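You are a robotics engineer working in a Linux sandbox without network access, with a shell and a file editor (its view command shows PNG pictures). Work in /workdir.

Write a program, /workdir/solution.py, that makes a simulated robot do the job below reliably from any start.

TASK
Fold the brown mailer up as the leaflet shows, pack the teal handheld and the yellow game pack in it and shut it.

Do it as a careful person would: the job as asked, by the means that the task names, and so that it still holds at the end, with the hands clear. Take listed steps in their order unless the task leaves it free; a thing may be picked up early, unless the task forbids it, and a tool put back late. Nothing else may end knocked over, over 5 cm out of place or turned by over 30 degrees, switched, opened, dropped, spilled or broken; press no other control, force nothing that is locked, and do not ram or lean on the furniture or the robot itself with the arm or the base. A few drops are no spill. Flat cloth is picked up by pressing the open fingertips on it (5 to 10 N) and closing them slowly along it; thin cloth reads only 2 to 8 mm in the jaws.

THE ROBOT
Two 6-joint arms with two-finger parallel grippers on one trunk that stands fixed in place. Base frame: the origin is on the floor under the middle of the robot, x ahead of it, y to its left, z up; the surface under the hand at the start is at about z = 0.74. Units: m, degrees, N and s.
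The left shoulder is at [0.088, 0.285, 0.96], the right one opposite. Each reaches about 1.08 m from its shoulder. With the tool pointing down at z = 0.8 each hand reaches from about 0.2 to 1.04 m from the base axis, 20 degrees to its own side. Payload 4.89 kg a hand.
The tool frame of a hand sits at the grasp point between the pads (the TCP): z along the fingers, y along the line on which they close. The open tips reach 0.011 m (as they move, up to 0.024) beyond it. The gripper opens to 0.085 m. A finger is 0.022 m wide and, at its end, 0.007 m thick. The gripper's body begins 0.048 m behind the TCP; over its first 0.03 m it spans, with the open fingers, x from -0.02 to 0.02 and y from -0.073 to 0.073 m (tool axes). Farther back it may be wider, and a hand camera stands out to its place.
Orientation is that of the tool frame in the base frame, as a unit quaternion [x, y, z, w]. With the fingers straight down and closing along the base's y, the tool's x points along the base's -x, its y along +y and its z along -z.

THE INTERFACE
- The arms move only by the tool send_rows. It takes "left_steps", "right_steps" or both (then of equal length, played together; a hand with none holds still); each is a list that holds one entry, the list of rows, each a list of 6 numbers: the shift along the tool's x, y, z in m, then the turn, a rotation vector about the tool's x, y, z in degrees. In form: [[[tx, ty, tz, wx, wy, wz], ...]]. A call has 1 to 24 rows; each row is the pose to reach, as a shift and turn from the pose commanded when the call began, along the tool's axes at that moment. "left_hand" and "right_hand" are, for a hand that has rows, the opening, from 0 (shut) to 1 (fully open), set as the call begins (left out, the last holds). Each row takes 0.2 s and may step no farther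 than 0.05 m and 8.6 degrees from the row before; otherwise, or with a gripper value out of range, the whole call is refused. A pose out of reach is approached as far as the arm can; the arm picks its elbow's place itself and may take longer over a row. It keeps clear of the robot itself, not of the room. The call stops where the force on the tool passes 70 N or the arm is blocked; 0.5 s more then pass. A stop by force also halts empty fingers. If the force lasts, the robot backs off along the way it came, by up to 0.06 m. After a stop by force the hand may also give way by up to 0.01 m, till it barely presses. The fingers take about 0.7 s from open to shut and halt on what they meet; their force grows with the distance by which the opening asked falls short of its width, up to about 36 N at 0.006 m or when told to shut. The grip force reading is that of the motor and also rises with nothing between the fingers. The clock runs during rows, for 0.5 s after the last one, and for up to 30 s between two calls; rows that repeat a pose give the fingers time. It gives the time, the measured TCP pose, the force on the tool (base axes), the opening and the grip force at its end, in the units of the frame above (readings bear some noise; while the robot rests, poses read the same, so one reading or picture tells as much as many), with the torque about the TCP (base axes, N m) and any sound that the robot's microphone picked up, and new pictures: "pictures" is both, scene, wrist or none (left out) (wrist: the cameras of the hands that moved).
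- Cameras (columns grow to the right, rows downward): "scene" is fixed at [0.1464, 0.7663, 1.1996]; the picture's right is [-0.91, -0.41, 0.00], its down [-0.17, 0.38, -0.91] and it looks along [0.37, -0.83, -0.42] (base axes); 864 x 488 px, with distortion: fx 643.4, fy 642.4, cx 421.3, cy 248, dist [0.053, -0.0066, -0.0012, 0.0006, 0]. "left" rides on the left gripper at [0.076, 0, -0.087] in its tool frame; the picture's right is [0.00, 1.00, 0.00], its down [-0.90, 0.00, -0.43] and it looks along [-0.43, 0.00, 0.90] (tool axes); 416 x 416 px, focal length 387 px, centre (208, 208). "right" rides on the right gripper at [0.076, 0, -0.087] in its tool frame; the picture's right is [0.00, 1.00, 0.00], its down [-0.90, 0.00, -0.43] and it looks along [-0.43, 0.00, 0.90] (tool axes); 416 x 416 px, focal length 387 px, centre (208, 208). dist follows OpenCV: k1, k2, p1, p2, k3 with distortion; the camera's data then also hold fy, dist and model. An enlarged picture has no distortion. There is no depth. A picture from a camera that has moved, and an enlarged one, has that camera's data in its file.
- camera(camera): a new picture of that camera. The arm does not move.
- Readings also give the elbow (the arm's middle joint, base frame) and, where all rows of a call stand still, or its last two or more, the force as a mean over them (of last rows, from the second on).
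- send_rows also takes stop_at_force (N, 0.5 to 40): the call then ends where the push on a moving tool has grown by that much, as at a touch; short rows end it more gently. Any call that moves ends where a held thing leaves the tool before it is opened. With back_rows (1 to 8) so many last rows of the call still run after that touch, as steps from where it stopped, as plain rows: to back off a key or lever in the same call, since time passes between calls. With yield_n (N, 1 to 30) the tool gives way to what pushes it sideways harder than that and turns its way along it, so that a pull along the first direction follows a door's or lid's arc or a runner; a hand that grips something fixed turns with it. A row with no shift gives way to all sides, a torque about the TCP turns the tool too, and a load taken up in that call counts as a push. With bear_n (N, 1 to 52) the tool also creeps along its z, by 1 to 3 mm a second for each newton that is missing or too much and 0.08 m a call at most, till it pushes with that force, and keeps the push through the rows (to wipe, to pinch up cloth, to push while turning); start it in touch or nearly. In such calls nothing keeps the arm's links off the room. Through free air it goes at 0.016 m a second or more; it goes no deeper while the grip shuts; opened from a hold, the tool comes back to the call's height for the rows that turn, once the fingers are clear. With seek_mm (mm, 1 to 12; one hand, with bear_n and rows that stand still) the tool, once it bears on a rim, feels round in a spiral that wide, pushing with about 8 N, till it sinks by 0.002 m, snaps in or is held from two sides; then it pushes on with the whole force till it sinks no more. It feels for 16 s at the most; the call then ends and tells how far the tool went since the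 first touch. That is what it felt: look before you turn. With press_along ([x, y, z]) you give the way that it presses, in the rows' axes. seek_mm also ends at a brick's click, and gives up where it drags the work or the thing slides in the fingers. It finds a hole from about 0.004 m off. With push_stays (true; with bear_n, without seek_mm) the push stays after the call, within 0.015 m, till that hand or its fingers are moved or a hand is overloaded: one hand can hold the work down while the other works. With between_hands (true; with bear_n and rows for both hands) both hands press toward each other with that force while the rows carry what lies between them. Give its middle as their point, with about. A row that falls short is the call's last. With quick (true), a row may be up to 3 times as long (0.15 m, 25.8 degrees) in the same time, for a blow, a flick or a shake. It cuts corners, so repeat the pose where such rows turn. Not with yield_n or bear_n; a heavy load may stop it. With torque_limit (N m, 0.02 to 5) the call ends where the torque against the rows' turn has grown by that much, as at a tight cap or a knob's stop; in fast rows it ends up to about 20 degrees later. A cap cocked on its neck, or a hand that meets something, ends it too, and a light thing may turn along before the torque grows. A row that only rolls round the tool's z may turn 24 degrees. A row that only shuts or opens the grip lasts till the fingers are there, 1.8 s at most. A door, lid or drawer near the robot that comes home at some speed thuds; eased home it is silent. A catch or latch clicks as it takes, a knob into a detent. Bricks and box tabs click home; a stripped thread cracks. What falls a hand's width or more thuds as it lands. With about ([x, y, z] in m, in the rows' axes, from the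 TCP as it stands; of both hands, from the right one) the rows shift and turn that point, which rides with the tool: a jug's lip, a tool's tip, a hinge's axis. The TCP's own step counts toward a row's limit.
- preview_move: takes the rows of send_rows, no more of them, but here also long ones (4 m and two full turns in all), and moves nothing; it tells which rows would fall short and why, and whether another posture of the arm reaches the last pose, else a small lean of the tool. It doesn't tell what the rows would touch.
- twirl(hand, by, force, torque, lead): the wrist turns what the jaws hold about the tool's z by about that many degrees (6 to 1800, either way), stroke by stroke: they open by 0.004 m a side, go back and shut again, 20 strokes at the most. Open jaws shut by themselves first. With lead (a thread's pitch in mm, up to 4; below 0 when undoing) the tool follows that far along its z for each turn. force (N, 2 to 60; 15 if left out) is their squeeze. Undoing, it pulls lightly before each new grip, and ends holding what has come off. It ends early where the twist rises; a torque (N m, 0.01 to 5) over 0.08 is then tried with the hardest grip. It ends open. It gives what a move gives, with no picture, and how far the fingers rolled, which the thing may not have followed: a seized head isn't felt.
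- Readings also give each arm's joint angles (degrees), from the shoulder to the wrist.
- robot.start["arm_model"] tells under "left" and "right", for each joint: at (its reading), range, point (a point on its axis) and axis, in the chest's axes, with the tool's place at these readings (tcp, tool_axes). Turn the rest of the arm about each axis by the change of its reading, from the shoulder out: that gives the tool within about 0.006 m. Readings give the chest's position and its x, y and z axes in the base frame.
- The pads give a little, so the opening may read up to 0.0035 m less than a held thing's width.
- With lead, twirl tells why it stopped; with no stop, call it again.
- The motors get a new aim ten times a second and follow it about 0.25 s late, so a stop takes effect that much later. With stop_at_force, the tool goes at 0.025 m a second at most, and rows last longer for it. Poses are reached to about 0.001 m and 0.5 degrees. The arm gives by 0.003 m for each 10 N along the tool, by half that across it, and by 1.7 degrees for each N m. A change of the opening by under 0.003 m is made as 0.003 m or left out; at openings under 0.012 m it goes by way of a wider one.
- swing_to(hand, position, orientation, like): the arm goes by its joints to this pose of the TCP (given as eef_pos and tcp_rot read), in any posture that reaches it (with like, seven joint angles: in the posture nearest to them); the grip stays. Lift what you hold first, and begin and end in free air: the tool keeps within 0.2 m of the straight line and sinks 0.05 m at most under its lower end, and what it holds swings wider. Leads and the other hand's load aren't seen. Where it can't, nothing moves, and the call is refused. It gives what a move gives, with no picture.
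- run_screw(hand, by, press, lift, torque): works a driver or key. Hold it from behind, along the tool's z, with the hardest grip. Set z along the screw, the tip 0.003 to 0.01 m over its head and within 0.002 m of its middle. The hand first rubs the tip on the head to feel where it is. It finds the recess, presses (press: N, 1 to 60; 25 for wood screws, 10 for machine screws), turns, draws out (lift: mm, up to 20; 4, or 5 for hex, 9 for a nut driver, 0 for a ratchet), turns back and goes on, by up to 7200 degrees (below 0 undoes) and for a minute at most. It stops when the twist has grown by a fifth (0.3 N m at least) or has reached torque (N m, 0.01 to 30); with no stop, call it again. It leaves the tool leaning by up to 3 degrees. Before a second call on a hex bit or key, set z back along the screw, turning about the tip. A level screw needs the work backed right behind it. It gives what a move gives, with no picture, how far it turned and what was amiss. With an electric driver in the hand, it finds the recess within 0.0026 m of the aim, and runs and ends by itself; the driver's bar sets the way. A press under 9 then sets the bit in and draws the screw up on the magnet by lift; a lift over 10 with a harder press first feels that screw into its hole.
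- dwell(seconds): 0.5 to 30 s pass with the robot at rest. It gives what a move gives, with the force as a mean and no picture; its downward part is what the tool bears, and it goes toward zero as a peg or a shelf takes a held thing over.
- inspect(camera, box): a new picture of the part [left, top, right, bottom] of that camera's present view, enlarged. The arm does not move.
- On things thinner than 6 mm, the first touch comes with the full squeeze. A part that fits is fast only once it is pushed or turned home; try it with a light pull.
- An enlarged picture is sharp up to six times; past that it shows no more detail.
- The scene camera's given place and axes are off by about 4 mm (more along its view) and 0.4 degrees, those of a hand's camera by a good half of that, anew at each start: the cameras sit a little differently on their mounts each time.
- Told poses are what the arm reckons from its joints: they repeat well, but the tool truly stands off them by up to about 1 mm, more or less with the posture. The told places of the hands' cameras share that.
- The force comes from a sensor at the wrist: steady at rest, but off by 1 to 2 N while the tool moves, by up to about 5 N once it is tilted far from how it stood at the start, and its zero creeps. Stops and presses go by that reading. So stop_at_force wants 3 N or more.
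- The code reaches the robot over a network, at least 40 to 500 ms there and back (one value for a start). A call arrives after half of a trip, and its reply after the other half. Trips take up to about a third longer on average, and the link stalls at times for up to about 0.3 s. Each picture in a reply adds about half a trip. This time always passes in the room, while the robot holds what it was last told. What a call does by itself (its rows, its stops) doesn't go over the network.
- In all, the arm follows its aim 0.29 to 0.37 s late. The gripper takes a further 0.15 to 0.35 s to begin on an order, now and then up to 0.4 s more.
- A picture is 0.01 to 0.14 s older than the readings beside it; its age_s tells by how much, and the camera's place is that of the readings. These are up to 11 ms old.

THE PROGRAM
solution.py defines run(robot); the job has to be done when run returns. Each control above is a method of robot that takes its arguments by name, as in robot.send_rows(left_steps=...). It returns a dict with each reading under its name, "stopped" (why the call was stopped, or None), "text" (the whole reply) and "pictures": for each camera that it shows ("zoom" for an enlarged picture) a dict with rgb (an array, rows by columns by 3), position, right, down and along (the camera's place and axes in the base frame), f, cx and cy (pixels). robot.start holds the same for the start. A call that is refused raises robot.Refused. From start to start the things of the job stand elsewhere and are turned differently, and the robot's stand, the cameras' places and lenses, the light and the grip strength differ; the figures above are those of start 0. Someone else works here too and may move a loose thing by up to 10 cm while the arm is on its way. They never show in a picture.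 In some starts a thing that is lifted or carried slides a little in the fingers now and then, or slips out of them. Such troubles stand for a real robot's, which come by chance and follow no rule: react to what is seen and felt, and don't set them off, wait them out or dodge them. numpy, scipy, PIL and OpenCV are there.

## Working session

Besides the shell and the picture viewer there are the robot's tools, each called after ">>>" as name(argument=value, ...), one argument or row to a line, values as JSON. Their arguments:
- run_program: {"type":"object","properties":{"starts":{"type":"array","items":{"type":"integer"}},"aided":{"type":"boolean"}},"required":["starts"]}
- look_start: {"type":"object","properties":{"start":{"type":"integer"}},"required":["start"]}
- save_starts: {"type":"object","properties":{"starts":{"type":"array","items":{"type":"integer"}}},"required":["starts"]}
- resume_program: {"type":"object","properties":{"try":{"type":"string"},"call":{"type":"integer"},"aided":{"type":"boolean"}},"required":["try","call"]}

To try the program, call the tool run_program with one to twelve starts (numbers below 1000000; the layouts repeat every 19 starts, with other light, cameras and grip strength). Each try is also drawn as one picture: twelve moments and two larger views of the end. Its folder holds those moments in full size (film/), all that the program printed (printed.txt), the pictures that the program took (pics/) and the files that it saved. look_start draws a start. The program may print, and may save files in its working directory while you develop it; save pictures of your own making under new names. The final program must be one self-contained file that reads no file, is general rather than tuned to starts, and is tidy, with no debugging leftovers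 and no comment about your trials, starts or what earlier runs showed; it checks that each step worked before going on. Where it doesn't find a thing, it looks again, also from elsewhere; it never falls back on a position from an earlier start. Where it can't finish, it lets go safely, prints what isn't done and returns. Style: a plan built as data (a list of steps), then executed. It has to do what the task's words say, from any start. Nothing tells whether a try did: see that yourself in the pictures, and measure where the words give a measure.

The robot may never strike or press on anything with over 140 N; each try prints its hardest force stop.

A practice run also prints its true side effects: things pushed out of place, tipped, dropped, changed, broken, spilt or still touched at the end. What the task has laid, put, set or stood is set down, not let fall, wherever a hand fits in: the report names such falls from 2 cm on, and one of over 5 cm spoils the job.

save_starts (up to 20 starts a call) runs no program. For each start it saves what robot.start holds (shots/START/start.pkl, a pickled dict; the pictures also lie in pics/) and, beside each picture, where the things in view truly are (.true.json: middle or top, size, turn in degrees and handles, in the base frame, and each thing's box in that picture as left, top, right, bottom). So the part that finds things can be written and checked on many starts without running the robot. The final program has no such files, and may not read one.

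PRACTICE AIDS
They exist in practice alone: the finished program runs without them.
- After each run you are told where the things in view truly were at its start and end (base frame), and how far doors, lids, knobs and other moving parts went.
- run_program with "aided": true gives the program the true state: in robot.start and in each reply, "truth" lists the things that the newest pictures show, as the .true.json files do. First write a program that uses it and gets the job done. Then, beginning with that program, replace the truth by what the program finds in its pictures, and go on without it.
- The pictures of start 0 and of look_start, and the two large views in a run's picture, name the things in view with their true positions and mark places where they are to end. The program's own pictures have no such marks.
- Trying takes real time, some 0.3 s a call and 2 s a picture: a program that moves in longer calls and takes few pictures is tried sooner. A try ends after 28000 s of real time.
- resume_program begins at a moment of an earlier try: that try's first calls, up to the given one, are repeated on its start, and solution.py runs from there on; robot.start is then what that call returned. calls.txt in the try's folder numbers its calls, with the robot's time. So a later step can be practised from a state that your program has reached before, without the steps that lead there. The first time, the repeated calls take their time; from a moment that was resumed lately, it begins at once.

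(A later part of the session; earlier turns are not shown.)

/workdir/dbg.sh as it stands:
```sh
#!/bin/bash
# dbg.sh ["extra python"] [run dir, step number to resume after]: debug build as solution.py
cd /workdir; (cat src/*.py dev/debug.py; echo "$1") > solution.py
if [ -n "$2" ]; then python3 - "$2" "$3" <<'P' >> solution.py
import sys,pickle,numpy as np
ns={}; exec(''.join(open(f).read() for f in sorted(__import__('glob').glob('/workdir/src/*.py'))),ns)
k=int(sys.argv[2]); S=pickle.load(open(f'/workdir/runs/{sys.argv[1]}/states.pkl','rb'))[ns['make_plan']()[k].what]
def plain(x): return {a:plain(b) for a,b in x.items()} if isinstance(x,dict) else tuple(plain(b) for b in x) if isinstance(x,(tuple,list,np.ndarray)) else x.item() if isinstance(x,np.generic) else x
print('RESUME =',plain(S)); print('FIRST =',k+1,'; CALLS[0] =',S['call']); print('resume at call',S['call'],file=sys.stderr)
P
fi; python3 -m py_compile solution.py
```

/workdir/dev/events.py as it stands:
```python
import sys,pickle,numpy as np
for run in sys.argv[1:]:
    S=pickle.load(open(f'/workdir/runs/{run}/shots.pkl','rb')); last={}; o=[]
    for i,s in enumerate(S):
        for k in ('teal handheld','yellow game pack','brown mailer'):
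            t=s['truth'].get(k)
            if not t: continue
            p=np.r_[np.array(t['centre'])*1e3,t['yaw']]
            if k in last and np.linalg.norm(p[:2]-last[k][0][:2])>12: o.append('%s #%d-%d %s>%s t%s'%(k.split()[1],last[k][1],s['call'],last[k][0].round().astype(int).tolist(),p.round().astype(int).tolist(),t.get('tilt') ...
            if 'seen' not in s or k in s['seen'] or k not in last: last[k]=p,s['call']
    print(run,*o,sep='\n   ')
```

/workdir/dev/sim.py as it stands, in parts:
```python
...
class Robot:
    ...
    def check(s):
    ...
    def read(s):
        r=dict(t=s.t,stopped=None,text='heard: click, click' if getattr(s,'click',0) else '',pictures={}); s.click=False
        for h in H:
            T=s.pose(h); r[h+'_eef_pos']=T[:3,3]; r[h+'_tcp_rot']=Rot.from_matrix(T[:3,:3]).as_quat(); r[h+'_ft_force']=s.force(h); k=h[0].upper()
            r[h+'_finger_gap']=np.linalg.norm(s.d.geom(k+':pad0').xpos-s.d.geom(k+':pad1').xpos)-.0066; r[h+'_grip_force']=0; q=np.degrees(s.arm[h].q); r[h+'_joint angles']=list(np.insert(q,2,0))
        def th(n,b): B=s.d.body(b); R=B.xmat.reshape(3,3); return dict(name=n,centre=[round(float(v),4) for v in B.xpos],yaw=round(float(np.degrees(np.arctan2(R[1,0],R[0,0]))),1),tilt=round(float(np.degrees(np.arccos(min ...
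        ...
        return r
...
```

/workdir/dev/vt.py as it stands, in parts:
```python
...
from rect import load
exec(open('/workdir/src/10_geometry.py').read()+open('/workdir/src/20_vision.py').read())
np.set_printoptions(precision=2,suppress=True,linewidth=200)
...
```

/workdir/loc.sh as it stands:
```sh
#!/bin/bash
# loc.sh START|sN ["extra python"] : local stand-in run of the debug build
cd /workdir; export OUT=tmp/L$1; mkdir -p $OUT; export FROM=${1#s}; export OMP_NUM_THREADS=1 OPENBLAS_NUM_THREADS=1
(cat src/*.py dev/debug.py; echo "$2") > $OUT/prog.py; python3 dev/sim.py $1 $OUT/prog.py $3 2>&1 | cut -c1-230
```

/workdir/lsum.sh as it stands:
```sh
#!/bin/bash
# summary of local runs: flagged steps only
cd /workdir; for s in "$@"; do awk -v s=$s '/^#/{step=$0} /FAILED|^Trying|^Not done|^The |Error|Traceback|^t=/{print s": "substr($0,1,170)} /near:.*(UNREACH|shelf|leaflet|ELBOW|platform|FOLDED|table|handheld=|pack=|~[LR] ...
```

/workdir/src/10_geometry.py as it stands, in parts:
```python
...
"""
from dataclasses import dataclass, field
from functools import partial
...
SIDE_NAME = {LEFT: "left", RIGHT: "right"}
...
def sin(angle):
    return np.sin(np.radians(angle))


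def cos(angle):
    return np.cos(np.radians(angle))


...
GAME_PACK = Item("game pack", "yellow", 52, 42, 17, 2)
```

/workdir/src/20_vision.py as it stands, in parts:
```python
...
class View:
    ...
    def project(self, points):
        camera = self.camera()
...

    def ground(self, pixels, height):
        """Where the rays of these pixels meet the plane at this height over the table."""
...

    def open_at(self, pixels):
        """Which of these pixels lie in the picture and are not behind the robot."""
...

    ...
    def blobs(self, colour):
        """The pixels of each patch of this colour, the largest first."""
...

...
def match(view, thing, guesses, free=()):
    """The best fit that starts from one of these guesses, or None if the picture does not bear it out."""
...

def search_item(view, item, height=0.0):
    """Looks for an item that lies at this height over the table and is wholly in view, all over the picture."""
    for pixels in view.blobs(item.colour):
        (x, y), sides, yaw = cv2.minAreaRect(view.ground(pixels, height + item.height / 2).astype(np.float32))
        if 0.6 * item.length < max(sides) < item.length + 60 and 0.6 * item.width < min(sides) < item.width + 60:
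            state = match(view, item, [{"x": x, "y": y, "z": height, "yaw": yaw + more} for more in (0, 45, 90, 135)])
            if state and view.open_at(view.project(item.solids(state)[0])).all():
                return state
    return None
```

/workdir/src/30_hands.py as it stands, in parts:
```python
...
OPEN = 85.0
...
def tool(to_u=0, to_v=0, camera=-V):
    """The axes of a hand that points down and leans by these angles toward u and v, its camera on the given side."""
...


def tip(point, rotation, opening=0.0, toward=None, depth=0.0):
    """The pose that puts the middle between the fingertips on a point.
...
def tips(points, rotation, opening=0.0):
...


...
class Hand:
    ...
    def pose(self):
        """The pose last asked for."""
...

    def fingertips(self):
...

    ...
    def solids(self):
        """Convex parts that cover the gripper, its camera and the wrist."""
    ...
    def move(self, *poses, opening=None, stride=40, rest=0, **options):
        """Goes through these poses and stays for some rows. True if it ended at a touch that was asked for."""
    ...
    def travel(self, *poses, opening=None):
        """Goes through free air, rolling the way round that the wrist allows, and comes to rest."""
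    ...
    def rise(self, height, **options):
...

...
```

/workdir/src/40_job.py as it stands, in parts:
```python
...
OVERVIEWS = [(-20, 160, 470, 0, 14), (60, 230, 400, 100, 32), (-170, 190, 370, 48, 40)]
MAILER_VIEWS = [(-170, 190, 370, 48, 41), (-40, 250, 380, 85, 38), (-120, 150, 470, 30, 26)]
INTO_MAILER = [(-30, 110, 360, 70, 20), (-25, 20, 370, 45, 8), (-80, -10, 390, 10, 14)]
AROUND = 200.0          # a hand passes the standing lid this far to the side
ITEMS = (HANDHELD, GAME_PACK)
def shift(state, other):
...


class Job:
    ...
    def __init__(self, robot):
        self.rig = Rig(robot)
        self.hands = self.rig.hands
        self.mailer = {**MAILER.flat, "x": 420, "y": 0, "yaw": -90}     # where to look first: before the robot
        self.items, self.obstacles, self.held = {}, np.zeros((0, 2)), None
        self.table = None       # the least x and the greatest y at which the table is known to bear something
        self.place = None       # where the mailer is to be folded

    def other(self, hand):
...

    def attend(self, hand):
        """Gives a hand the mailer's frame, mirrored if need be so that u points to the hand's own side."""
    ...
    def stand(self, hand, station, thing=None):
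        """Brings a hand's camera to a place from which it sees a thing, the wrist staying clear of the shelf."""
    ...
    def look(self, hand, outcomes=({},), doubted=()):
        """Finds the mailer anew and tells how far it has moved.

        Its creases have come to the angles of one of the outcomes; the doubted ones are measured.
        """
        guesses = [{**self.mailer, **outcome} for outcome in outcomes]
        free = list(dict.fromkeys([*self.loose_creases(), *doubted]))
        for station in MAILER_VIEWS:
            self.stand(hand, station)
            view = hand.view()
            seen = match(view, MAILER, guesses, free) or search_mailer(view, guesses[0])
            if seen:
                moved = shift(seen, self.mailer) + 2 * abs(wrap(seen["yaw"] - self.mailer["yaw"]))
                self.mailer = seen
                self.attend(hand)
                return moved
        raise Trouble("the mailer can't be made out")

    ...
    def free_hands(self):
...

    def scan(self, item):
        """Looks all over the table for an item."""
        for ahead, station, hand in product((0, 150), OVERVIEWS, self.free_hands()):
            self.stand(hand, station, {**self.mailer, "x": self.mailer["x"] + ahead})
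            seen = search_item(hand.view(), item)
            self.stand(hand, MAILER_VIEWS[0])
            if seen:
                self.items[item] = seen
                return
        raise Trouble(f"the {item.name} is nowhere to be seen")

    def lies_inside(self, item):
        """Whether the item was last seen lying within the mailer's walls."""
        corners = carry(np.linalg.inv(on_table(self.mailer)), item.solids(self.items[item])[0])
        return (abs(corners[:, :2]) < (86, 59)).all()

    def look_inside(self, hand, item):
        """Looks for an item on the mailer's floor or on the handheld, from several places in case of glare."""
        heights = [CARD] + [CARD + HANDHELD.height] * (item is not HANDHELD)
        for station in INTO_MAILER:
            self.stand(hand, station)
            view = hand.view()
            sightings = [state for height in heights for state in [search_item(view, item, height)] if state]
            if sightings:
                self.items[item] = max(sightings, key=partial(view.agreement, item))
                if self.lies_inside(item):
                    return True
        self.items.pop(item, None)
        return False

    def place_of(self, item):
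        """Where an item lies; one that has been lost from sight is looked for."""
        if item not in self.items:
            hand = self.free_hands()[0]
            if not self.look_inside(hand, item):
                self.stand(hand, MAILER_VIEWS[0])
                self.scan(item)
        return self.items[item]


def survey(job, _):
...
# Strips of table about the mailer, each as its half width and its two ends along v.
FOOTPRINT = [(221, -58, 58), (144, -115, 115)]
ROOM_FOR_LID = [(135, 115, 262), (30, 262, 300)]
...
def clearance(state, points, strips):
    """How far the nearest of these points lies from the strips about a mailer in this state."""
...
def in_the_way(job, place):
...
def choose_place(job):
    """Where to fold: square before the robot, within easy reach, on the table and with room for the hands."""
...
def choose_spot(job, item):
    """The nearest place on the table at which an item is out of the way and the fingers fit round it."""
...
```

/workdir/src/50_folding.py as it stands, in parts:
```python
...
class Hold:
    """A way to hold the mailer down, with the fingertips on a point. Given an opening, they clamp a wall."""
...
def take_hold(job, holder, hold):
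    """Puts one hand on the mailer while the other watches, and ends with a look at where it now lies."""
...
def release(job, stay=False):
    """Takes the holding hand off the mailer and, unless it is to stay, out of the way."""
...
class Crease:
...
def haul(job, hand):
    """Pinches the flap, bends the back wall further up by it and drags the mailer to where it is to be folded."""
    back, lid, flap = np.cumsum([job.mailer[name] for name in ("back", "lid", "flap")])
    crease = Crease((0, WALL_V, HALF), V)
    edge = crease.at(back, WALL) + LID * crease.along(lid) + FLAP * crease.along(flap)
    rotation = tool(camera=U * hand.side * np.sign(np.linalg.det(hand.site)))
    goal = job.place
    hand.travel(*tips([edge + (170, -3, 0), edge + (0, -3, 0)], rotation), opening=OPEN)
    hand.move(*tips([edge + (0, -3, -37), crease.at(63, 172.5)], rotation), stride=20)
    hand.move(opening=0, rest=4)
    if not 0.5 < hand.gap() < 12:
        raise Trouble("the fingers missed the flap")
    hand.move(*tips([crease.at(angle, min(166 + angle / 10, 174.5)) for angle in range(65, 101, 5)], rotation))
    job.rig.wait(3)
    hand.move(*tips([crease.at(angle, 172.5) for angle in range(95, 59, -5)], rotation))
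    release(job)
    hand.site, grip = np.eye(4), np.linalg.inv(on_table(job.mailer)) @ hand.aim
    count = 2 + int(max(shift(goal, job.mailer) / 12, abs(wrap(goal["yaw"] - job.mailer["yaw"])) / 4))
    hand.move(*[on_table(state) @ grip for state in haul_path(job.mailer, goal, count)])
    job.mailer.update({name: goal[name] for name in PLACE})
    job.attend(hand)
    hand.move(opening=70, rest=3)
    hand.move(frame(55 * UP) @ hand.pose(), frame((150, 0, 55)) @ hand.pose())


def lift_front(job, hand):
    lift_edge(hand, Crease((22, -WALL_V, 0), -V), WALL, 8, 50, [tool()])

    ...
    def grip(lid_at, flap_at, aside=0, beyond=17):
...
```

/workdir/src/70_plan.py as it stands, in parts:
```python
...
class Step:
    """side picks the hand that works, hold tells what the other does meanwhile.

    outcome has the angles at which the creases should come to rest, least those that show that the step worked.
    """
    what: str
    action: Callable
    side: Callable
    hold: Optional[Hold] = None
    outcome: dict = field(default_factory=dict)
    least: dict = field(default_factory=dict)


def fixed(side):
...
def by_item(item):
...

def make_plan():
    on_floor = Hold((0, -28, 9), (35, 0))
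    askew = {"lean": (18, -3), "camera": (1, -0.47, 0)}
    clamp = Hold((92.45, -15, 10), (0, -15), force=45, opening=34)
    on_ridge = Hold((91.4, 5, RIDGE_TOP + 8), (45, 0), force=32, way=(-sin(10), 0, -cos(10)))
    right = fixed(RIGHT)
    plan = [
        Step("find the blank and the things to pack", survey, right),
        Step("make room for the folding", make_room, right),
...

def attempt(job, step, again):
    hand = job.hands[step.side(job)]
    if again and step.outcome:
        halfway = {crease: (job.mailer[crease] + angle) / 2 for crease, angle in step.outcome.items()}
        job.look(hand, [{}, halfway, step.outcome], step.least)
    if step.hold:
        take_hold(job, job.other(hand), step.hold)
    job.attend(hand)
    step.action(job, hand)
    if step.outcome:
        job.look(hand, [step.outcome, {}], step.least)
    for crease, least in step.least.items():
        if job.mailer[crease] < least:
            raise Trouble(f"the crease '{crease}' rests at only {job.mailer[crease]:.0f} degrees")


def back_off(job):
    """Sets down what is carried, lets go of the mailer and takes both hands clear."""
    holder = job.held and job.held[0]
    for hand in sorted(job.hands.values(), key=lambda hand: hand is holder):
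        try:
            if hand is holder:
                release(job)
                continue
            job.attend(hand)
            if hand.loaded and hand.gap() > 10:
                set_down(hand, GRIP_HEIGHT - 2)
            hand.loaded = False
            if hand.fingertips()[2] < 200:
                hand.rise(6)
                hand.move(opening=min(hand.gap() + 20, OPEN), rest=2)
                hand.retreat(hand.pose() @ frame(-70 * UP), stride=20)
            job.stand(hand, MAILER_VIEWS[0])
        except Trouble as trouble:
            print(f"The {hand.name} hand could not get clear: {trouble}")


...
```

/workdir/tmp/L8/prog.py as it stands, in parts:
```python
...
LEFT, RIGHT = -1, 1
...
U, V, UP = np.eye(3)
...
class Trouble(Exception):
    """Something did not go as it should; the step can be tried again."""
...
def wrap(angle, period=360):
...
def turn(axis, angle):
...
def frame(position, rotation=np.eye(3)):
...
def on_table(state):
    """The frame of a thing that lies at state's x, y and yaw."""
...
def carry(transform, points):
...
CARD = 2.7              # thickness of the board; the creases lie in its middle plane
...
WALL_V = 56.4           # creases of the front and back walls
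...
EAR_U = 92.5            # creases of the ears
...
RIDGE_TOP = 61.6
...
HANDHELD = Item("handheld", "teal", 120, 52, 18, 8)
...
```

```bash
cd /workdir; python3 - <<'P'
def sub(f,a,b):
    s=open(f).read(); assert s.count(a)==1,(f,a,s.count(a)); open(f,'w').write(s.replace(a,b))
# vision: rough sightings
s=open('src/20_vision.py').read(); i=s.index('def search_item(')
open('src/20_vision.py','w').write(s[:i]+'''def glimpse(view, item, height=0.0):
    """Roughly where an item is that may be tilted or partly hidden, from a patch of its colour of about its size."""
    for pixels in view.blobs(item.colour):
        (x, y), sides, yaw = cv2.minAreaRect(view.ground(pixels, height + item.height / 2).astype(np.float32))
        if 0.4 * item.length < max(sides) < item.length + 60 and 0.3 * item.width < min(sides) < item.width + 60:
            return {"x": x, "y": y, "z": height, "yaw": yaw + 90 * (sides[0] < sides[1])}
    return None


def search_item(view, item, height=0.0):
    """Looks for an item that lies flat at this height over the table and is wholly in view."""
    rough = glimpse(view, item, height)
    state = rough and match(view, item, [{**rough, "yaw": rough["yaw"] + more} for more in (0, 45, 90, 135)])
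    return state if state and view.open_at(view.project(item.solids(state)[0])).all() else None
''')
# job
s=open('src/40_job.py').read(); i=s.index('    def scan(self, item):'); j=s.index('    def place_of(self, item):')
open('src/40_job.py','w').write(s[:i]+'''    def scan(self, item):
        """Looks all over the table for an item."""
        rough = None
        for ahead, station, hand in product((0, 150), OVERVIEWS, self.free_hands()):
            self.stand(hand, station, {**self.mailer, "x": self.mailer["x"] + ahead})
            view = hand.view()
            self.stand(hand, MAILER_VIEWS[0])
            seen, rough = search_item(view, item), rough or glimpse(view, item)
            if seen:
                break
        if not (seen or rough):
            raise Trouble(f"the {item.name} is nowhere to be seen")
        self.items[item] = seen or rough

    def footprint(self, item):
        """The corners of an item in the mailer's frame, as last seen."""
        return carry(np.linalg.inv(on_table(self.mailer)), item.solids(self.items[item])[0])[:, :2]

    def lies_inside(self, item):
        return (abs(self.footprint(item).mean(0)) < (EAR_U, WALL_V)).all()

    def lies_clear(self, item):
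        """Whether an item leaves room for the wings and the flap to slide in along the walls."""
        u, v = self.footprint(item).T
        return abs(u).max() < 78 and -49 < v.min() and v.max() < 62

    def look_inside(self, hand, item):
        """Looks for an item on the mailer's floor or on the handheld, from several places in case of glare."""
        heights = [CARD] + [CARD + HANDHELD.height] * (item is not HANDHELD)
        for station in INTO_MAILER:
            self.stand(hand, station)
            view = hand.view()
            sightings = [state for height in heights for state in [search_item(view, item, height)] if state]
            seen = max(sightings, key=partial(view.agreement, item), default=glimpse(view, item, CARD))
            if seen:
                self.items[item] = seen
                if sightings and self.lies_clear(item):
                    break
        return item in self.items and self.lies_inside(item)

'''+s[j:])
sub('src/40_job.py','''            if not self.look_inside(hand, item):
                self.stand(hand, MAILER_VIEWS[0])
                self.scan(item)
''','''            self.look_inside(hand, item)
            self.stand(hand, MAILER_VIEWS[0])
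        if item not in self.items:
            self.scan(item)
''')
sub('src/40_job.py','''                self.mailer = seen
                self.attend(hand)
''','''                self.mailer, self.last_view = seen, view
                self.attend(hand)
''')
sub('src/40_job.py','''        self.items, self.obstacles, self.held = {}, np.zeros((0, 2)), None
''','''        self.items, self.obstacles = {}, np.zeros((0, 2))
        self.held, self.last_view = None, None
''')
P
cat > src/60_packing.py <<'E'
# ---------------------------------------------------------------------------------------------- packing

GRIP_HEIGHT = 4.5       # of the fingertips over an item's underside
CARRY_HEIGHT = RIDGE_TOP + 16 + GRIP_HEIGHT
LANE = -20.0            # things come in over a side wall here, between the front wall and the lid's wings
HOVERS = [(0, 0, 125), (-55, 0, 125), (-25, 50, 150)]       # fingertips over an item; glare may hide it from one place


def seen_from(hand, state):
    """Where a thing lies in a hand's present frame."""
    return carry(np.linalg.inv(hand.site), on_table(state)[:3, 3])


def choose_grip(job, item):
    """The width to take an item by, and the turn from its length to the hand's x.

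    The game pack is taken along its length, unless a finger would come down on the mailer that way.
    """
    def gap(grip):
        across = turn(UP, job.items[item]["yaw"] + grip[1])[:2, 1]
        return clearance(job.mailer, on_table(job.items[item])[:2, 3] + np.outer((1, -1), 45 * across), WALLS)

    crosswise, lengthwise = (item.width, 0), (item.length, 90)
    return crosswise if item.length > OPEN or gap(lengthwise) < min(gap(crosswise), 15) else lengthwise


def hover_over(job, hand, item):
    """Brings the open hand over an item, following it until a last look finds it at rest.

    Gives the hand the frame of its grip, and tells the width between the fingers.
    """
    u, v, _ = seen_from(hand, job.items[item])
    if v > WALL_V:
        hand.travel(tip((max(u, AROUND), v, 135), tool()), opening=OPEN)
    for count, hover in enumerate(HOVERS[:1] + HOVERS * 2):
        state, (width, quarter) = job.items[item], choose_grip(job, item)
        yaw = hand.side * (wrap(hand.side * (state["yaw"] + quarter) - 30, 180) + 30)
        hand.site = on_table({**state, "yaw": yaw})
        hand.travel(tip(hover, tool(camera=-U)), opening=OPEN)
        view = hand.view()
        flat = search_item(view, item)
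        seen = flat or glimpse(view, item)
        if seen:
            job.items[item], twist = seen, wrap(seen["yaw"] - state["yaw"], 180)
            if shift(seen, state) < 12 and abs(twist) < 12 and (flat or count > len(HOVERS)):
                hand.site = on_table({**seen, "yaw": yaw + twist})
                return width
    del job.items[item]
    raise Trouble(f"the {item.name} is not where it was")


def pick_up(job, hand, item, lift):
    """Takes an item from above and lifts it so far. Tells the width by which it is held."""
    width = hover_over(job, hand, item)
    rotation = tool(camera=-U)
    hand.move(tip((0, 0, 95), rotation, width), opening=width + 16)
    del job.items[item]
    hand.move(tip((0, 0, GRIP_HEIGHT), rotation, width), stop_at_force=6)
    hand.move(opening=0, rest=4)
    if hand.gap() < item.height - 4:
        raise Trouble(f"the fingers missed the {item.name}")
    hand.loaded = True
    hand.rise(lift, stride=20)
    check_grip(hand, item)
    return hand.gap()


def check_grip(hand, item):
    if hand.gap() < item.height - 4:
        raise Trouble(f"the {item.name} slipped out of the fingers")


def set_down(hand, floor):
    """Lowers what the hand holds until it touches, or to just below a floor at this height, and lets go."""
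    hand.rise(floor + GRIP_HEIGHT - 2 - hand.fingertips()[2], stop_at_force=5)
    hand.loaded = False
    hand.move(opening=hand.gap() + 7, rest=3)
    hand.rise(CARRY_HEIGHT - hand.fingertips()[2], stride=20)


def nearer_hand(job, item):
    return job.hands[LEFT if job.place_of(item)["y"] > job.mailer["y"] else RIGHT]


def make_room(job, _):
    """Chooses where to fold the mailer, and sets aside the items that would be in the way."""
    for item in ITEMS:
        job.place_of(item)
    job.place = choose_place(job)
    keep_room(job)


def keep_room(job):
    """Sets aside each item that lies in the way, by the newest look at the mailer."""
    for item in ITEMS:
        seen = job.last_view and search_item(job.last_view, item)
        if seen and (item not in job.items or shift(seen, job.items[item]) > 20):
            job.items[item] = seen
        job.place_of(item)
    for item in in_the_way(job, job.place):
        release(job)
        job.last_view = None
        hand, spot = nearer_hand(job, item), choose_spot(job, item)
        job.attend(hand)
        pick_up(job, hand, item, HANDHELD.height + 6)
        carried = hand.pose()
        hand.site[:2, 3] = spot["x"], spot["y"]
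        hand.move(carried)
        check_grip(hand, item)
        set_down(hand, 0)
        job.items[item] = spot
        hover_over(job, hand, item)
        job.stand(hand, MAILER_VIEWS[0])


def carry_in(job, hand, item):
    """Lays the handheld in the middle of the floor, and the game pack before it or, failing room, on it."""
    width = pick_up(job, hand, item, CARRY_HEIGHT - GRIP_HEIGHT)
    job.attend(hand)
    if item is HANDHELD:
        spot, rotation = (0, 1), tool(camera=U)
    else:
        fits = job.footprint(HANDHELD)[:, 1].min() > -2 and width > (item.length + item.width) / 2
        spot, rotation = (15, -24) if fits else seen_from(hand, job.items[HANDHELD])[:2], tool()
    u, v, z = hand.fingertips()
    way = [(max(u, AROUND), v)] * (v > WALL_V) + [(AROUND, LANE), (spot[0], LANE), spot]
    hand.travel(*tips([(*point, z) for point in way], rotation, width))
    check_grip(hand, item)
    set_down(hand, CARD)
    hand.move(tip((spot[0], -65, 150), rotation))


def draw_inward(job, hand, item):
    """With the fingertips on its back, draws an item away from the wall on or against which it has come to lie."""
    job.attend(hand)
    start = seen_from(hand, job.items.pop(item))[:2]
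    goal = np.array((0, 1) if item is HANDHELD else (np.clip(start[0], -25, 25), max(start[1], -17)))
    rotation = tool(-start[0] / 6, -start[1] / 4)
    hand.travel(tip((start[0], -40, 150), rotation), tip((*start, 105), rotation), opening=0)
    if hand.move(tip((*start, CARD + 8), rotation), stop_at_force=3):
        hand.move(frame((*goal - start, 0)) @ hand.pose(), stride=3, bear_n=5)
    hand.move(frame(60 * UP) @ hand.pose(), tip((goal[0], -65, 150), rotation))


def pack(job, hand, item):
    if not job.lies_inside(item):
        carry_in(job, hand, item)
    elif job.lies_clear(item):
        return
    for _ in range(4):
        if not job.look_inside(hand, item):
            raise Trouble(f"the {item.name} does not lie in the mailer")
        if job.lies_clear(item):
            return
        draw_inward(job, hand, item)
    raise Trouble(f"the {item.name} lies in the lid's way")


def push_back(job, hand):
    """Slides the handheld to the back wall, which makes room for the game pack and for the flap."""
    handheld = job.place_of(HANDHELD)
    job.attend(hand)
    u, rotation = seen_from(hand, handheld)[0], tool(0, 8)
    hand.travel(tip((u, -42.5, 90), rotation), opening=0)
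    hand.move(tip((u, -42.5, 32), rotation))
    if not hand.move(tip((u, -42.5, 11), rotation), stop_at_force=6):
        hand.move(tip((u, -6, 11), rotation), stop_at_force=6)
    hand.move(*tips([(u, -30, 30), (u, -50, 150)], rotation))
    if not (job.look_inside(hand, HANDHELD) and job.lies_clear(HANDHELD)):
        raise Trouble("the handheld does not lie clear of the walls")


E
grep -n "pack the game pack" -A32 runs/054_start31/log.txt | cut -c1-180 | tail -22; python3 dev/events.py 054_start31 054_start36
```

```text
365-  #336 703s l 8 tip [ -0.2  -0.5 137.7] F [-0.3  0.3  0.3] g84.8 other 31
366-  #338 705s l 4 tip [-0.2  0.6 37.1] F [-0.2 -0.2  0.1] g68.0 other 31
367-  #339 707s l 1 tip [-0.2  0.8 11.2] F [ 0.   0.  -0.2] g68.0 other 30
368-  #340 709s l 5 tip [-0.2  0.6  7.3] F [ 0.   0.  -0.4] g52.0 other 31
369-  #341 711s l 4 tip [-0.2  1.  84. ] F [-0.1  0.4 -0.8] g52.0 other 30
370-  #342 716s l 23 tip [ 15.5 -24.9  84.5] F [-0.2 -0.8 -0.6] g52.0 other 30
371-  #343 720s l 2 tip [ 15.1 -24.8  10.1] F [-0.2  0.   0.1] g52.0 other 30 stopped in row 2 (left hand): the force on the tool changed by as much as was asked; the commanded pos
372-  #344 722s l 4 tip [ 15.6 -24.3  11.8] F [-0.  -0.2  0.2] g58.8 other 30
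373-  #345 724s l 4 tip [ 15.9 -24.6  83.9] F [-0.1 -0.1 -0.7] g58.8 other 30
374-  #346 725s l 3 tip [ 15.7 -65.  154.4] F [-0.3  0.2 -0.7] g58.8 other 30
375-  #347 728s l 11 tip [460.  76. 996.] F [ 0.1 -0.3 -0.5] g85.2 other 29
376-==>  @467,28,-91 h(-0.0 -0.8 -0.5) g(-0.0 3.3 -2.1)
377-== shut the lid
378-  #349 730s r 1 tip [88.7  4.7 63.5] F [-0.6  0.1  1.1] g0.0 other -0
379-  #350 732s r 5 tip [158.1   9.6 176.2] F [-0.4  0.3  1.7] g0.0 other -0
380-  #351 734s r 10 tip [ 363.  -85. 1019.] F [-0.2 -0.3  0.7] g85.2 other -0
381-  #352 736s r 2 tip [ 364.  -88. 1036.] F [-0.2  0.1  0. ] g85.2 other 0
382-  #353 739s l 13 tip [159.9   9.9 192.8] F [-1.1 -1.2  0.8] g0.0 other 0
383-  look 64 r x1 moved 5.4 err (-0.3 -0.3 0.3) lid=-29/-30 flap=67/66 front=89/90
384-  #355 742s l 8 tip [92.3  4.5 69.6] F [-0.9 -1.3  0.3] g0.0 other 0
385-  #356 744s l 6 tip [90.4  4.8 63.1] F [ 2.8 -7.5 30.9] g0.0 other 1
386-  look 65 r x1 moved 0.3 err (-0.4 -0.2 0.3) lid=-29/-30 flap=67/66 front=89/90
054_start31
   game #16-26 [455, 257, 748, 134]>[690, 255, 748, 134] t0
   handheld #276-289 [571, -239, 749, -87]>[482, -201, 749, -82] t0
   handheld #307-318 [482, -201, 749, -82]>[466, 28, 752, -91] t0
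   handheld #318-325 [466, 28, 752, -91]>[494, 28, 752, -91] t0
   game #337-348 [690, 255, 748, 134]>[442, 44, 751, 89] t0
054_start36
   game #16-26 [424, 194, 748, -64]>[539, 195, 748, -64] t0
   mailer #49-63 [313, -5, 741, -93]>[369, -8, 741, -90] t0
   handheld #82-89 [516, -277, 749, 110]>[560, -204, 749, 104] t0
   handheld #308-319 [560, -204, 749, 104]>[382, -13, 752, 89] t0
   handheld #319-326 [382, -13, 752, 89]>[410, -14, 752, 89] t0
   game #338-349 [539, 195, 748, -64]>[359, 2, 751, -91] t0
```

```bash
cd /workdir; python3 - <<'P'
def sub(f,a,b):
    s=open(f).read(); assert s.count(a)==1,(f,a,s.count(a)); open(f,'w').write(s.replace(a,b))
sub('src/40_job.py','''        for station in INTO_MAILER:
            self.stand(hand, station)
            view = hand.view()
            sightings = [state for height in heights for state in [search_item(view, item, height)] if state]
            seen = max(sightings, key=partial(view.agreement, item), default=glimpse(view, item, CARD))
            if seen:
                self.items[item] = seen
                if sightings and self.lies_clear(item):
                    break
''','''        flat = rough = None
        for station in INTO_MAILER:
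            self.stand(hand, station)
            view = hand.view()
            sightings = [state for height in heights for state in [search_item(view, item, height)] if state]
            flat = max(sightings, key=partial(view.agreement, item), default=flat)
            rough = glimpse(view, item, CARD) or rough
            if flat or rough:
                self.items[item] = flat or rough
            if flat and self.lies_clear(item):
                break
''')
sub('src/40_job.py','''FOOTPRINT = [(221''','''TRAY = [(96, -58, 58)]
FOOTPRINT = [(221''')
sub('src/60_packing.py','45 * across), WALLS)','45 * across), TRAY)')
sub('src/60_packing.py','.min() > -2 and width','.min() > -1 and width')
sub('src/60_packing.py','''    """Sets aside each item that lies in the way, by the newest look at the mailer."""
''','''    """Sets aside each item that lies in the way, going by the newest look at the mailer. True if there was one."""
''')
sub('src/60_packing.py','''    for item in in_the_way(job, job.place):
        release(job)
''','''    items = in_the_way(job, job.place)
    for item in items:
        release(job)
''')
sub('src/60_packing.py','''        job.stand(hand, MAILER_VIEWS[0])


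def carry_in''','''        job.stand(hand, MAILER_VIEWS[0])
    return bool(items)


def carry_in''')
s=open('src/60_packing.py').read(); i=s.index('def pack(job')
open('src/60_packing.py','w').write(s[:i]+'''def settle(job, hand, item):
    """Sees to it that an item lies in the mailer and clear of its walls."""
    for _ in range(4):
        if not job.look_inside(hand, item):
            raise Trouble(f"the {item.name} does not lie in the mailer")
        if job.lies_clear(item):
            return
        draw_inward(job, hand, item)
    raise Trouble(f"the {item.name} lies in the lid's way")


def pack(job, hand, item):
    if not job.lies_inside(item):
        carry_in(job, hand, item)
    settle(job, hand, item)


def push_back(job, hand):
    """Slides the handheld to the back wall, which makes room for the game pack and for the flap."""
    handheld = job.place_of(HANDHELD)
    job.attend(hand)
    u, rotation = seen_from(hand, handheld)[0], tool(0, 8)
    hand.travel(tip((u, -42.5, 90), rotation), opening=0)
    del job.items[HANDHELD]
    hand.move(tip((u, -42.5, 32), rotation))
    if not hand.move(tip((u, -42.5, 11), rotation), stop_at_force=6):
        hand.move(tip((u, -6, 11), rotation), stop_at_force=6)
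    hand.move(*tips([(u, -30, 30), (u, -50, 150)], rotation))
    settle(job, hand, HANDHELD)


''')
sub('src/50_folding.py','''    hand.move(frame(55 * UP) @ hand.pose(), frame((150, 0, 55)) @ hand.pose())
''','''    hand.move(frame(55 * UP) @ hand.pose(), frame((150, 0, 55)) @ hand.pose())
    if job.look(hand) > 40:
        raise Trouble("the mailer has not come along")
    job.place = job.mailer
''')
sub('src/70_plan.py','''    least: dict = field(default_factory=dict)
''','''    least: dict = field(default_factory=dict)
    needs_room: bool = False
''')
sub('src/70_plan.py','''        take_hold(job, job.other(hand), step.hold)
''','''        take_hold(job, job.other(hand), step.hold)
    if step.needs_room and keep_room(job):
        take_hold(job, job.other(hand), step.hold)
''')
sub('src/70_plan.py','set_down(hand, GRIP_HEIGHT - 2)','set_down(hand, 0)')
P
grep -h -A22 "== bring" runs/054_start{22,28,31,36}/log.txt runs/052_start0/log.txt | grep -E "look|g[0-9]\.[0-9]" | cut -c1-140 | grep -E "look|g[1-9]\." | head -40
```

```text
  #71 150s r 5 tip [  1.2 134.1 154.4] F [-0.4 -2.3  0.2] g2.9 other 40
  #72 152s r 8 tip [  0.8  27.3 173.6] F [-2.6  3.4 -4.5] g2.9 other 41
  #73 156s r 0 tip [  0.8  26.9 173.8] F [-2.3  3.7 -5.2] g2.9 other 41
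  #74 159s r 8 tip [  1.  142.2 150.3] F [ 2.6 -2.9 -0.7] g2.9 other 41
  #78 166s r 5 tip [544.  19. 893.] F [ 1.9 -1.9  4.5] g2.9 other 0
  look 20 r x1 moved 10.9 err (3.0 1.3 0.4) lid=13/14 flap=12/10 back=47/46 front=0/0
  look 21 r x1 moved 0.1 err (3.0 1.4 0.4) lid=12/14 flap=10/10 back=48/46 front=0/0
  look 22 r x1 moved 0.2 err (3.1 1.3 0.4) lid=12/14 flap=8/10 back=48/46 front=0/0
  #38 90s l 5 tip [  0.7 133.9 155. ] F [-0.2 -2.1  0. ] g2.8 other 38
  #39 92s l 8 tip [  0.8  27.  173.5] F [0.3 3.  0.1] g2.8 other 38
  #41 99s l 8 tip [  0.6 142.  151.2] F [ 1.  -2.3 -0.7] g2.8 other 38
  #45 106s l 9 tip [543.  30. 891.] F [-0.5  1.7  1. ] g3.2 other 0
  look 11 l x1 moved 3.1 err (1.3 -0.2 -0.3) lid=13/15 flap=6/10 back=46/45 front=0/0
  look 12 r x1 moved 0.7 err (1.6 -0.7 -0.3) lid=11/15 flap=8/10 back=47/45 front=0/0
  look 13 r x1 moved 0.2 err (1.5 -0.6 -0.3) lid=11/15 flap=6/10 back=48/45 front=0/0
  #53 113s l 5 tip [  0.1 133.6 154.4] F [ 0.2 -2.6 -0.1] g2.9 other 39
  #54 116s l 8 tip [  0.   27.1 172.8] F [ 0.7  3.8 -7.4] g2.9 other 39
  #56 122s l 8 tip [  0.  141.3 151.7] F [ 0.3 -4.  -3.6] g2.9 other 38
  #60 129s l 8 tip [584.  31. 894.] F [0.6 2.8 4.8] g2.9 other -0
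  look 13 l x1 moved 14.7 err (0.9 -1.4 -0.4) lid=17/16 flap=2/9 back=46/47 front=0/1
  look 14 r x1 moved 0.7 err (0.2 -1.4 -0.4) lid=15/16 flap=5/9 back=48/47 front=0/1
  look 15 r x1 moved 0.5 err (0.1 -1.8 -0.4) lid=15/16 flap=4/9 back=47/47 front=0/1
  #52 110s r 5 tip [  0.7 134.5 155. ] F [ 0.6 -2.   0.5] g2.9 other 41
  #53 113s r 8 tip [  1.3  26.8 173.6] F [1.8 2.5 1.3] g2.9 other 41
  #54 116s r 0 tip [  1.3  26.7 173.8] F [1.3 1.7 3.2] g2.9 other 41
  #55 119s r 8 tip [  0.7 142.1 150.7] F [ 0.7 -1.7  1.3] g2.9 other 41
  #59 126s r 6 tip [513. -11. 891.] F [-1.1 -0.9  1.1] g2.9 other -2
  look 13 r x1 moved 1.1 err (1.1 -1.3 -0.2) lid=14/16 flap=9/10 back=45/44 front=0/0
  look 14 r x1 moved 0.1 err (1.2 -1.4 -0.2) lid=13/16 flap=10/10 back=45/44 front=0/0
  look 15 r x1 moved 0.1 err (0.1 -1.5 -0.2) lid=13/16 flap=10/10 back=45/44 front=0/0
  #37 81s r 5 tip [  0.2 134.4 153.8] F [ 1.9 -2.4 -0.2] g2.8 other 39
  #38 83s r 8 tip [  0.7  28.3 172.9] F [ 4.2  3.8 -8.2] g2.8 other 39
  #39 86s r 0 tip [  0.5  28.3 172.8] F [ 3.9  3.6 -8.1] g2.8 other 40
  #40 89s r 8 tip [ -0.2 141.5 151.3] F [ 0.9 -4.4 -4.6] g2.8 other 40
  #44 95s r 5 tip [574.  41. 893.] F [0.1 1.4 0.9] g3.2 other -1
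  look 11 r x1 moved 12.1 err (-0.9 0.1 -0.4) lid=12/15 flap=13/9 back=46/46 front=0/1
  look 12 r x1 moved 0.5 err (-0.6 0.1 -0.5) lid=13/15 flap=11/9 back=46/46 front=0/1
  look 13 r x1 moved 0.4 err (-0.8 0.2 -0.4) lid=12/15 flap=10/9 back=47/46 front=0/1
```

```bash
cd /workdir; python3 - <<'P'
s=open('src/70_plan.py').read(); i=s.index('def make_plan():'); j=s.index('def attempt(')
open('src/70_plan.py','w').write(s[:i]+'''def tray_steps():
    """From the flat blank to a tray with four walls, in the leaflet's order."""
    on_floor, right = Hold((0, -28, 9), (35, 0)), fixed(RIGHT)
    by_ears, by_side = (Hold((u, 0, 9), (18, -3), camera=(1, -0.47, 0)) for u in (5, 28))
    steps = [
        Step("lift the lid's edge", lift_lid, by_lid, on_floor, {"lid": 14}, {"lid": 7}),
        Step("raise the back wall", raise_back, by_lid, on_floor, {"back": 36, "lid": 14}, {"back": 25}),
        Step("bring the mailer square before the robot", haul, by_lid, on_floor, {"back": 46}, {"back": 35}),
        Step("lift the front wall", lift_front, right, Hold((-22, 42, 9), (40, 0)), {"front": 21}, {"front": 14}),
        Step("fold the back wall up", fold_back, right, Hold((0, -42, 9), (35, -15)),
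             {"back": 85, "lid": -24, "left back ear": -24, "right back ear": -24}, {"back": 70}),
        Step("fold the front wall up", fold_front, right, Hold((-15, 18, 9), (32, -8)),
             {"front": 87, "left front ear": -20, "right front ear": -20}, {"front": 62}),
    ]
    for side in (RIGHT, LEFT):
        name, hand = SIDE_NAME[side], fixed(side)
        for ear, end in ((f"{name} back ear", 1), (f"{name} front ear", -1)):
            steps += [Step(f"fold the {ear} in", partial(fold_ear, end=end), hand, by_ears, {ear: 87}, {ear: 60})]
        if side == RIGHT:       # once this side is locked, it holds both walls
            steps += [Step("set the walls upright", press_ears, hand, by_ears, {"back": 84}, {"back": 78})]
        wall = {f"{name} {part}": 90 for part in ("outer", "ridge", "inner")}
        steps += [Step(f"lift the {name} side's edge", lift_side, hand, by_side,
                       {f"{name} inner": 25}, {f"{name} inner": 14}),
                  Step(f"roll the {name} side wall in and lock it", roll_side, hand, by_side,
                       {**wall, "front": 89, "back": 89}, {f"{name} outer": 68})]
    return [replace(step, needs_room=True) for step in steps]


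def make_plan():
    clamp, right = Hold((92.45, -15, 10), (0, -15), force=45, opening=34), fixed(RIGHT)
    on_ridge = Hold((91.4, 5, RIDGE_TOP + 8), (45, 0), force=32, way=(-sin(10), 0, -cos(10)))
    return [
        Step("find the blank and the things to pack", survey, right),
        Step("make room for the folding", make_room, right),
        *tray_steps(),
        Step("fold the lid's left wing in", fold_wing, fixed(LEFT), clamp, {"left wing": 95}, {"left wing": 80}),
        Step("fold the lid's right wing in", fold_wing, right, clamp, {"right wing": 95}, {"right wing": 80}),
        Step("fold the lid's flap", fold_flap, right, clamp, {"flap": 67, "lid": -31}, {"flap": 50}),
        Step("pack the handheld", partial(pack, item=HANDHELD), by_item(HANDHELD), on_ridge),
        Step("slide the handheld to the back wall", push_back, right, on_ridge),
        Step("pack the game pack", partial(pack, item=GAME_PACK), by_item(GAME_PACK), on_ridge),
        Step("shut the lid", shut_lid, right, on_ridge, {"lid": 90, "flap": 90}, {"lid": 83}),
    ]


'''+s[j:])
P
sed -i 's/^from dataclasses import dataclass, field$/from dataclasses import dataclass, field, replace/' src/10_geometry.py
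(./loc.sh 8 > tmp/loc8.txt &  ./loc.sh 2 > tmp/loc2.txt; wait); ./lsum.sh 8 2; tail -8 tmp/loc8.txt
```

```text
8: #13 16s find the blank and the thing  @342,-42,305 (-0.1 R:w3~shelf=-23 R:w2~shelf=-11
8: #42 75s raise the back wall  @341,-42,305 (0.0 0.1 0.0)  left~FOLDED=4
8: #86 158s fold the back wall up  @397,13,-91 (-0.6 -0.4 0 left~FOLDED=5
8: #99 184s fold the front wall up  @401,13,-91 (-0.7 -0.1  left~FOLDED=4
8: #124 236s set the walls upright  @399,14,-92 (-0.2 -0.1  L:block~R:driver=12 L:block~R:coupler=13
8: #272 499s pack the handheld FAILED @406,11,-92 (-1.3 0.4 -0.1)  h? g(-0.4 -0.3 -0.2)
8: Traceback (most recent call last):
8: TypeError: can't multiply sequence by non-int of type 'numpy.bool'
2: #149 273s set the walls upright  @473,-36,-92 (-0.1 -0.1 L:block~R:driver=13 L:block~R:coupler=13
2: #297 536s pack the handheld FAILED @478,-39,-92 (-1.2 0.4 -0.1)  h? g(-0.0 -0.1 -0.0)
2: Traceback (most recent call last):
2: TypeError: can't multiply sequence by non-int of type 'numpy.bool'
    ~~~~~~~~~~~^^^^^^^^^^^
  File "tmp/L8/prog.py", line 1279, in pack
    carry_in(job, hand, item)
    ~~~~~~~~^^^^^^^^^^^^^^^^^
  File "tmp/L8/prog.py", line 1247, in carry_in
    way = [(max(u, AROUND), v)] * (v > WALL_V) + [(AROUND, LANE), (spot[0], LANE), spot]
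          ~~~~~~~~~~~~~~~~~~~~~~^~~~~~~~~~~~~~
TypeError: can't multiply sequence by non-int of type 'numpy.bool'
```

```bash
cd /workdir; python3 - <<'P'
def sub(f,a,b):
    s=open(f).read(); assert s.count(a)==1,(f,a,s.count(a)); open(f,'w').write(s.replace(a,b))
sub('src/60_packing.py','''    way = [(max(u, AROUND), v)] * (v > WALL_V) + [(AROUND, LANE), (spot[0], LANE), spot]
    hand.travel(*tips([(*point, z) for point in way], rotation, width))
''','''    way = [(max(u, AROUND), v)] if v > WALL_V else []
    hand.travel(*tips([(*point, z) for point in way + [(AROUND, LANE), (spot[0], LANE), spot]], rotation, width))
''')
P
(./loc.sh 8 > tmp/loc8.txt &  ./loc.sh 2 > tmp/loc2.txt; wait); ./lsum.sh 8 2; tail -8 tmp/loc8.txt
```

```text
8: #13 16s find the blank and the thing  @342,-42,305 (-0.1 R:w3~shelf=-23 R:w2~shelf=-11
8: #42 75s raise the back wall  @341,-42,305 (0.0 0.1 0.0)  left~FOLDED=4
8: #86 158s fold the back wall up  @397,13,-91 (-0.6 -0.4 0 left~FOLDED=5
8: #99 184s fold the front wall up  @401,13,-91 (-0.7 -0.1  left~FOLDED=4
8: #124 236s set the walls upright  @399,14,-92 (-0.2 -0.1  L:block~R:driver=12 L:block~R:coupler=13
8: The mailer is folded, packed and shut.
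8: t=611
2: #149 273s set the walls upright  @473,-36,-92 (-0.1 -0.1 L:block~R:driver=13 L:block~R:coupler=13
2: The mailer is folded, packed and shut.
2: t=654
   touch: L:pad>lwt=10 R:pad>th=3 | peak 33 9
#309 564s pack the game pack  @407,11,-92 (-0.9 -1.3 0.1)  h(-0.4 2.6 0.1) g(-0.4 4.7 0.0)
   touch: R:pad>rwt=17 L:pad>ygp=11 | peak 32 35
#339 610s shut the lid  @407,10,-92 (-1.5 -0.2 0.0) lid=92/91 flap=90/88 
   touch: L:pad>lwt=14 R:pad>l=5 R:pad>tf=4 | peak 34 32
The mailer is folded, packed and shut.
   touch:  | peak 0 0
t=611
```

```bash
cd /workdir
./dbg.sh "VERBOSE=False"
```

```text
(no output)
```

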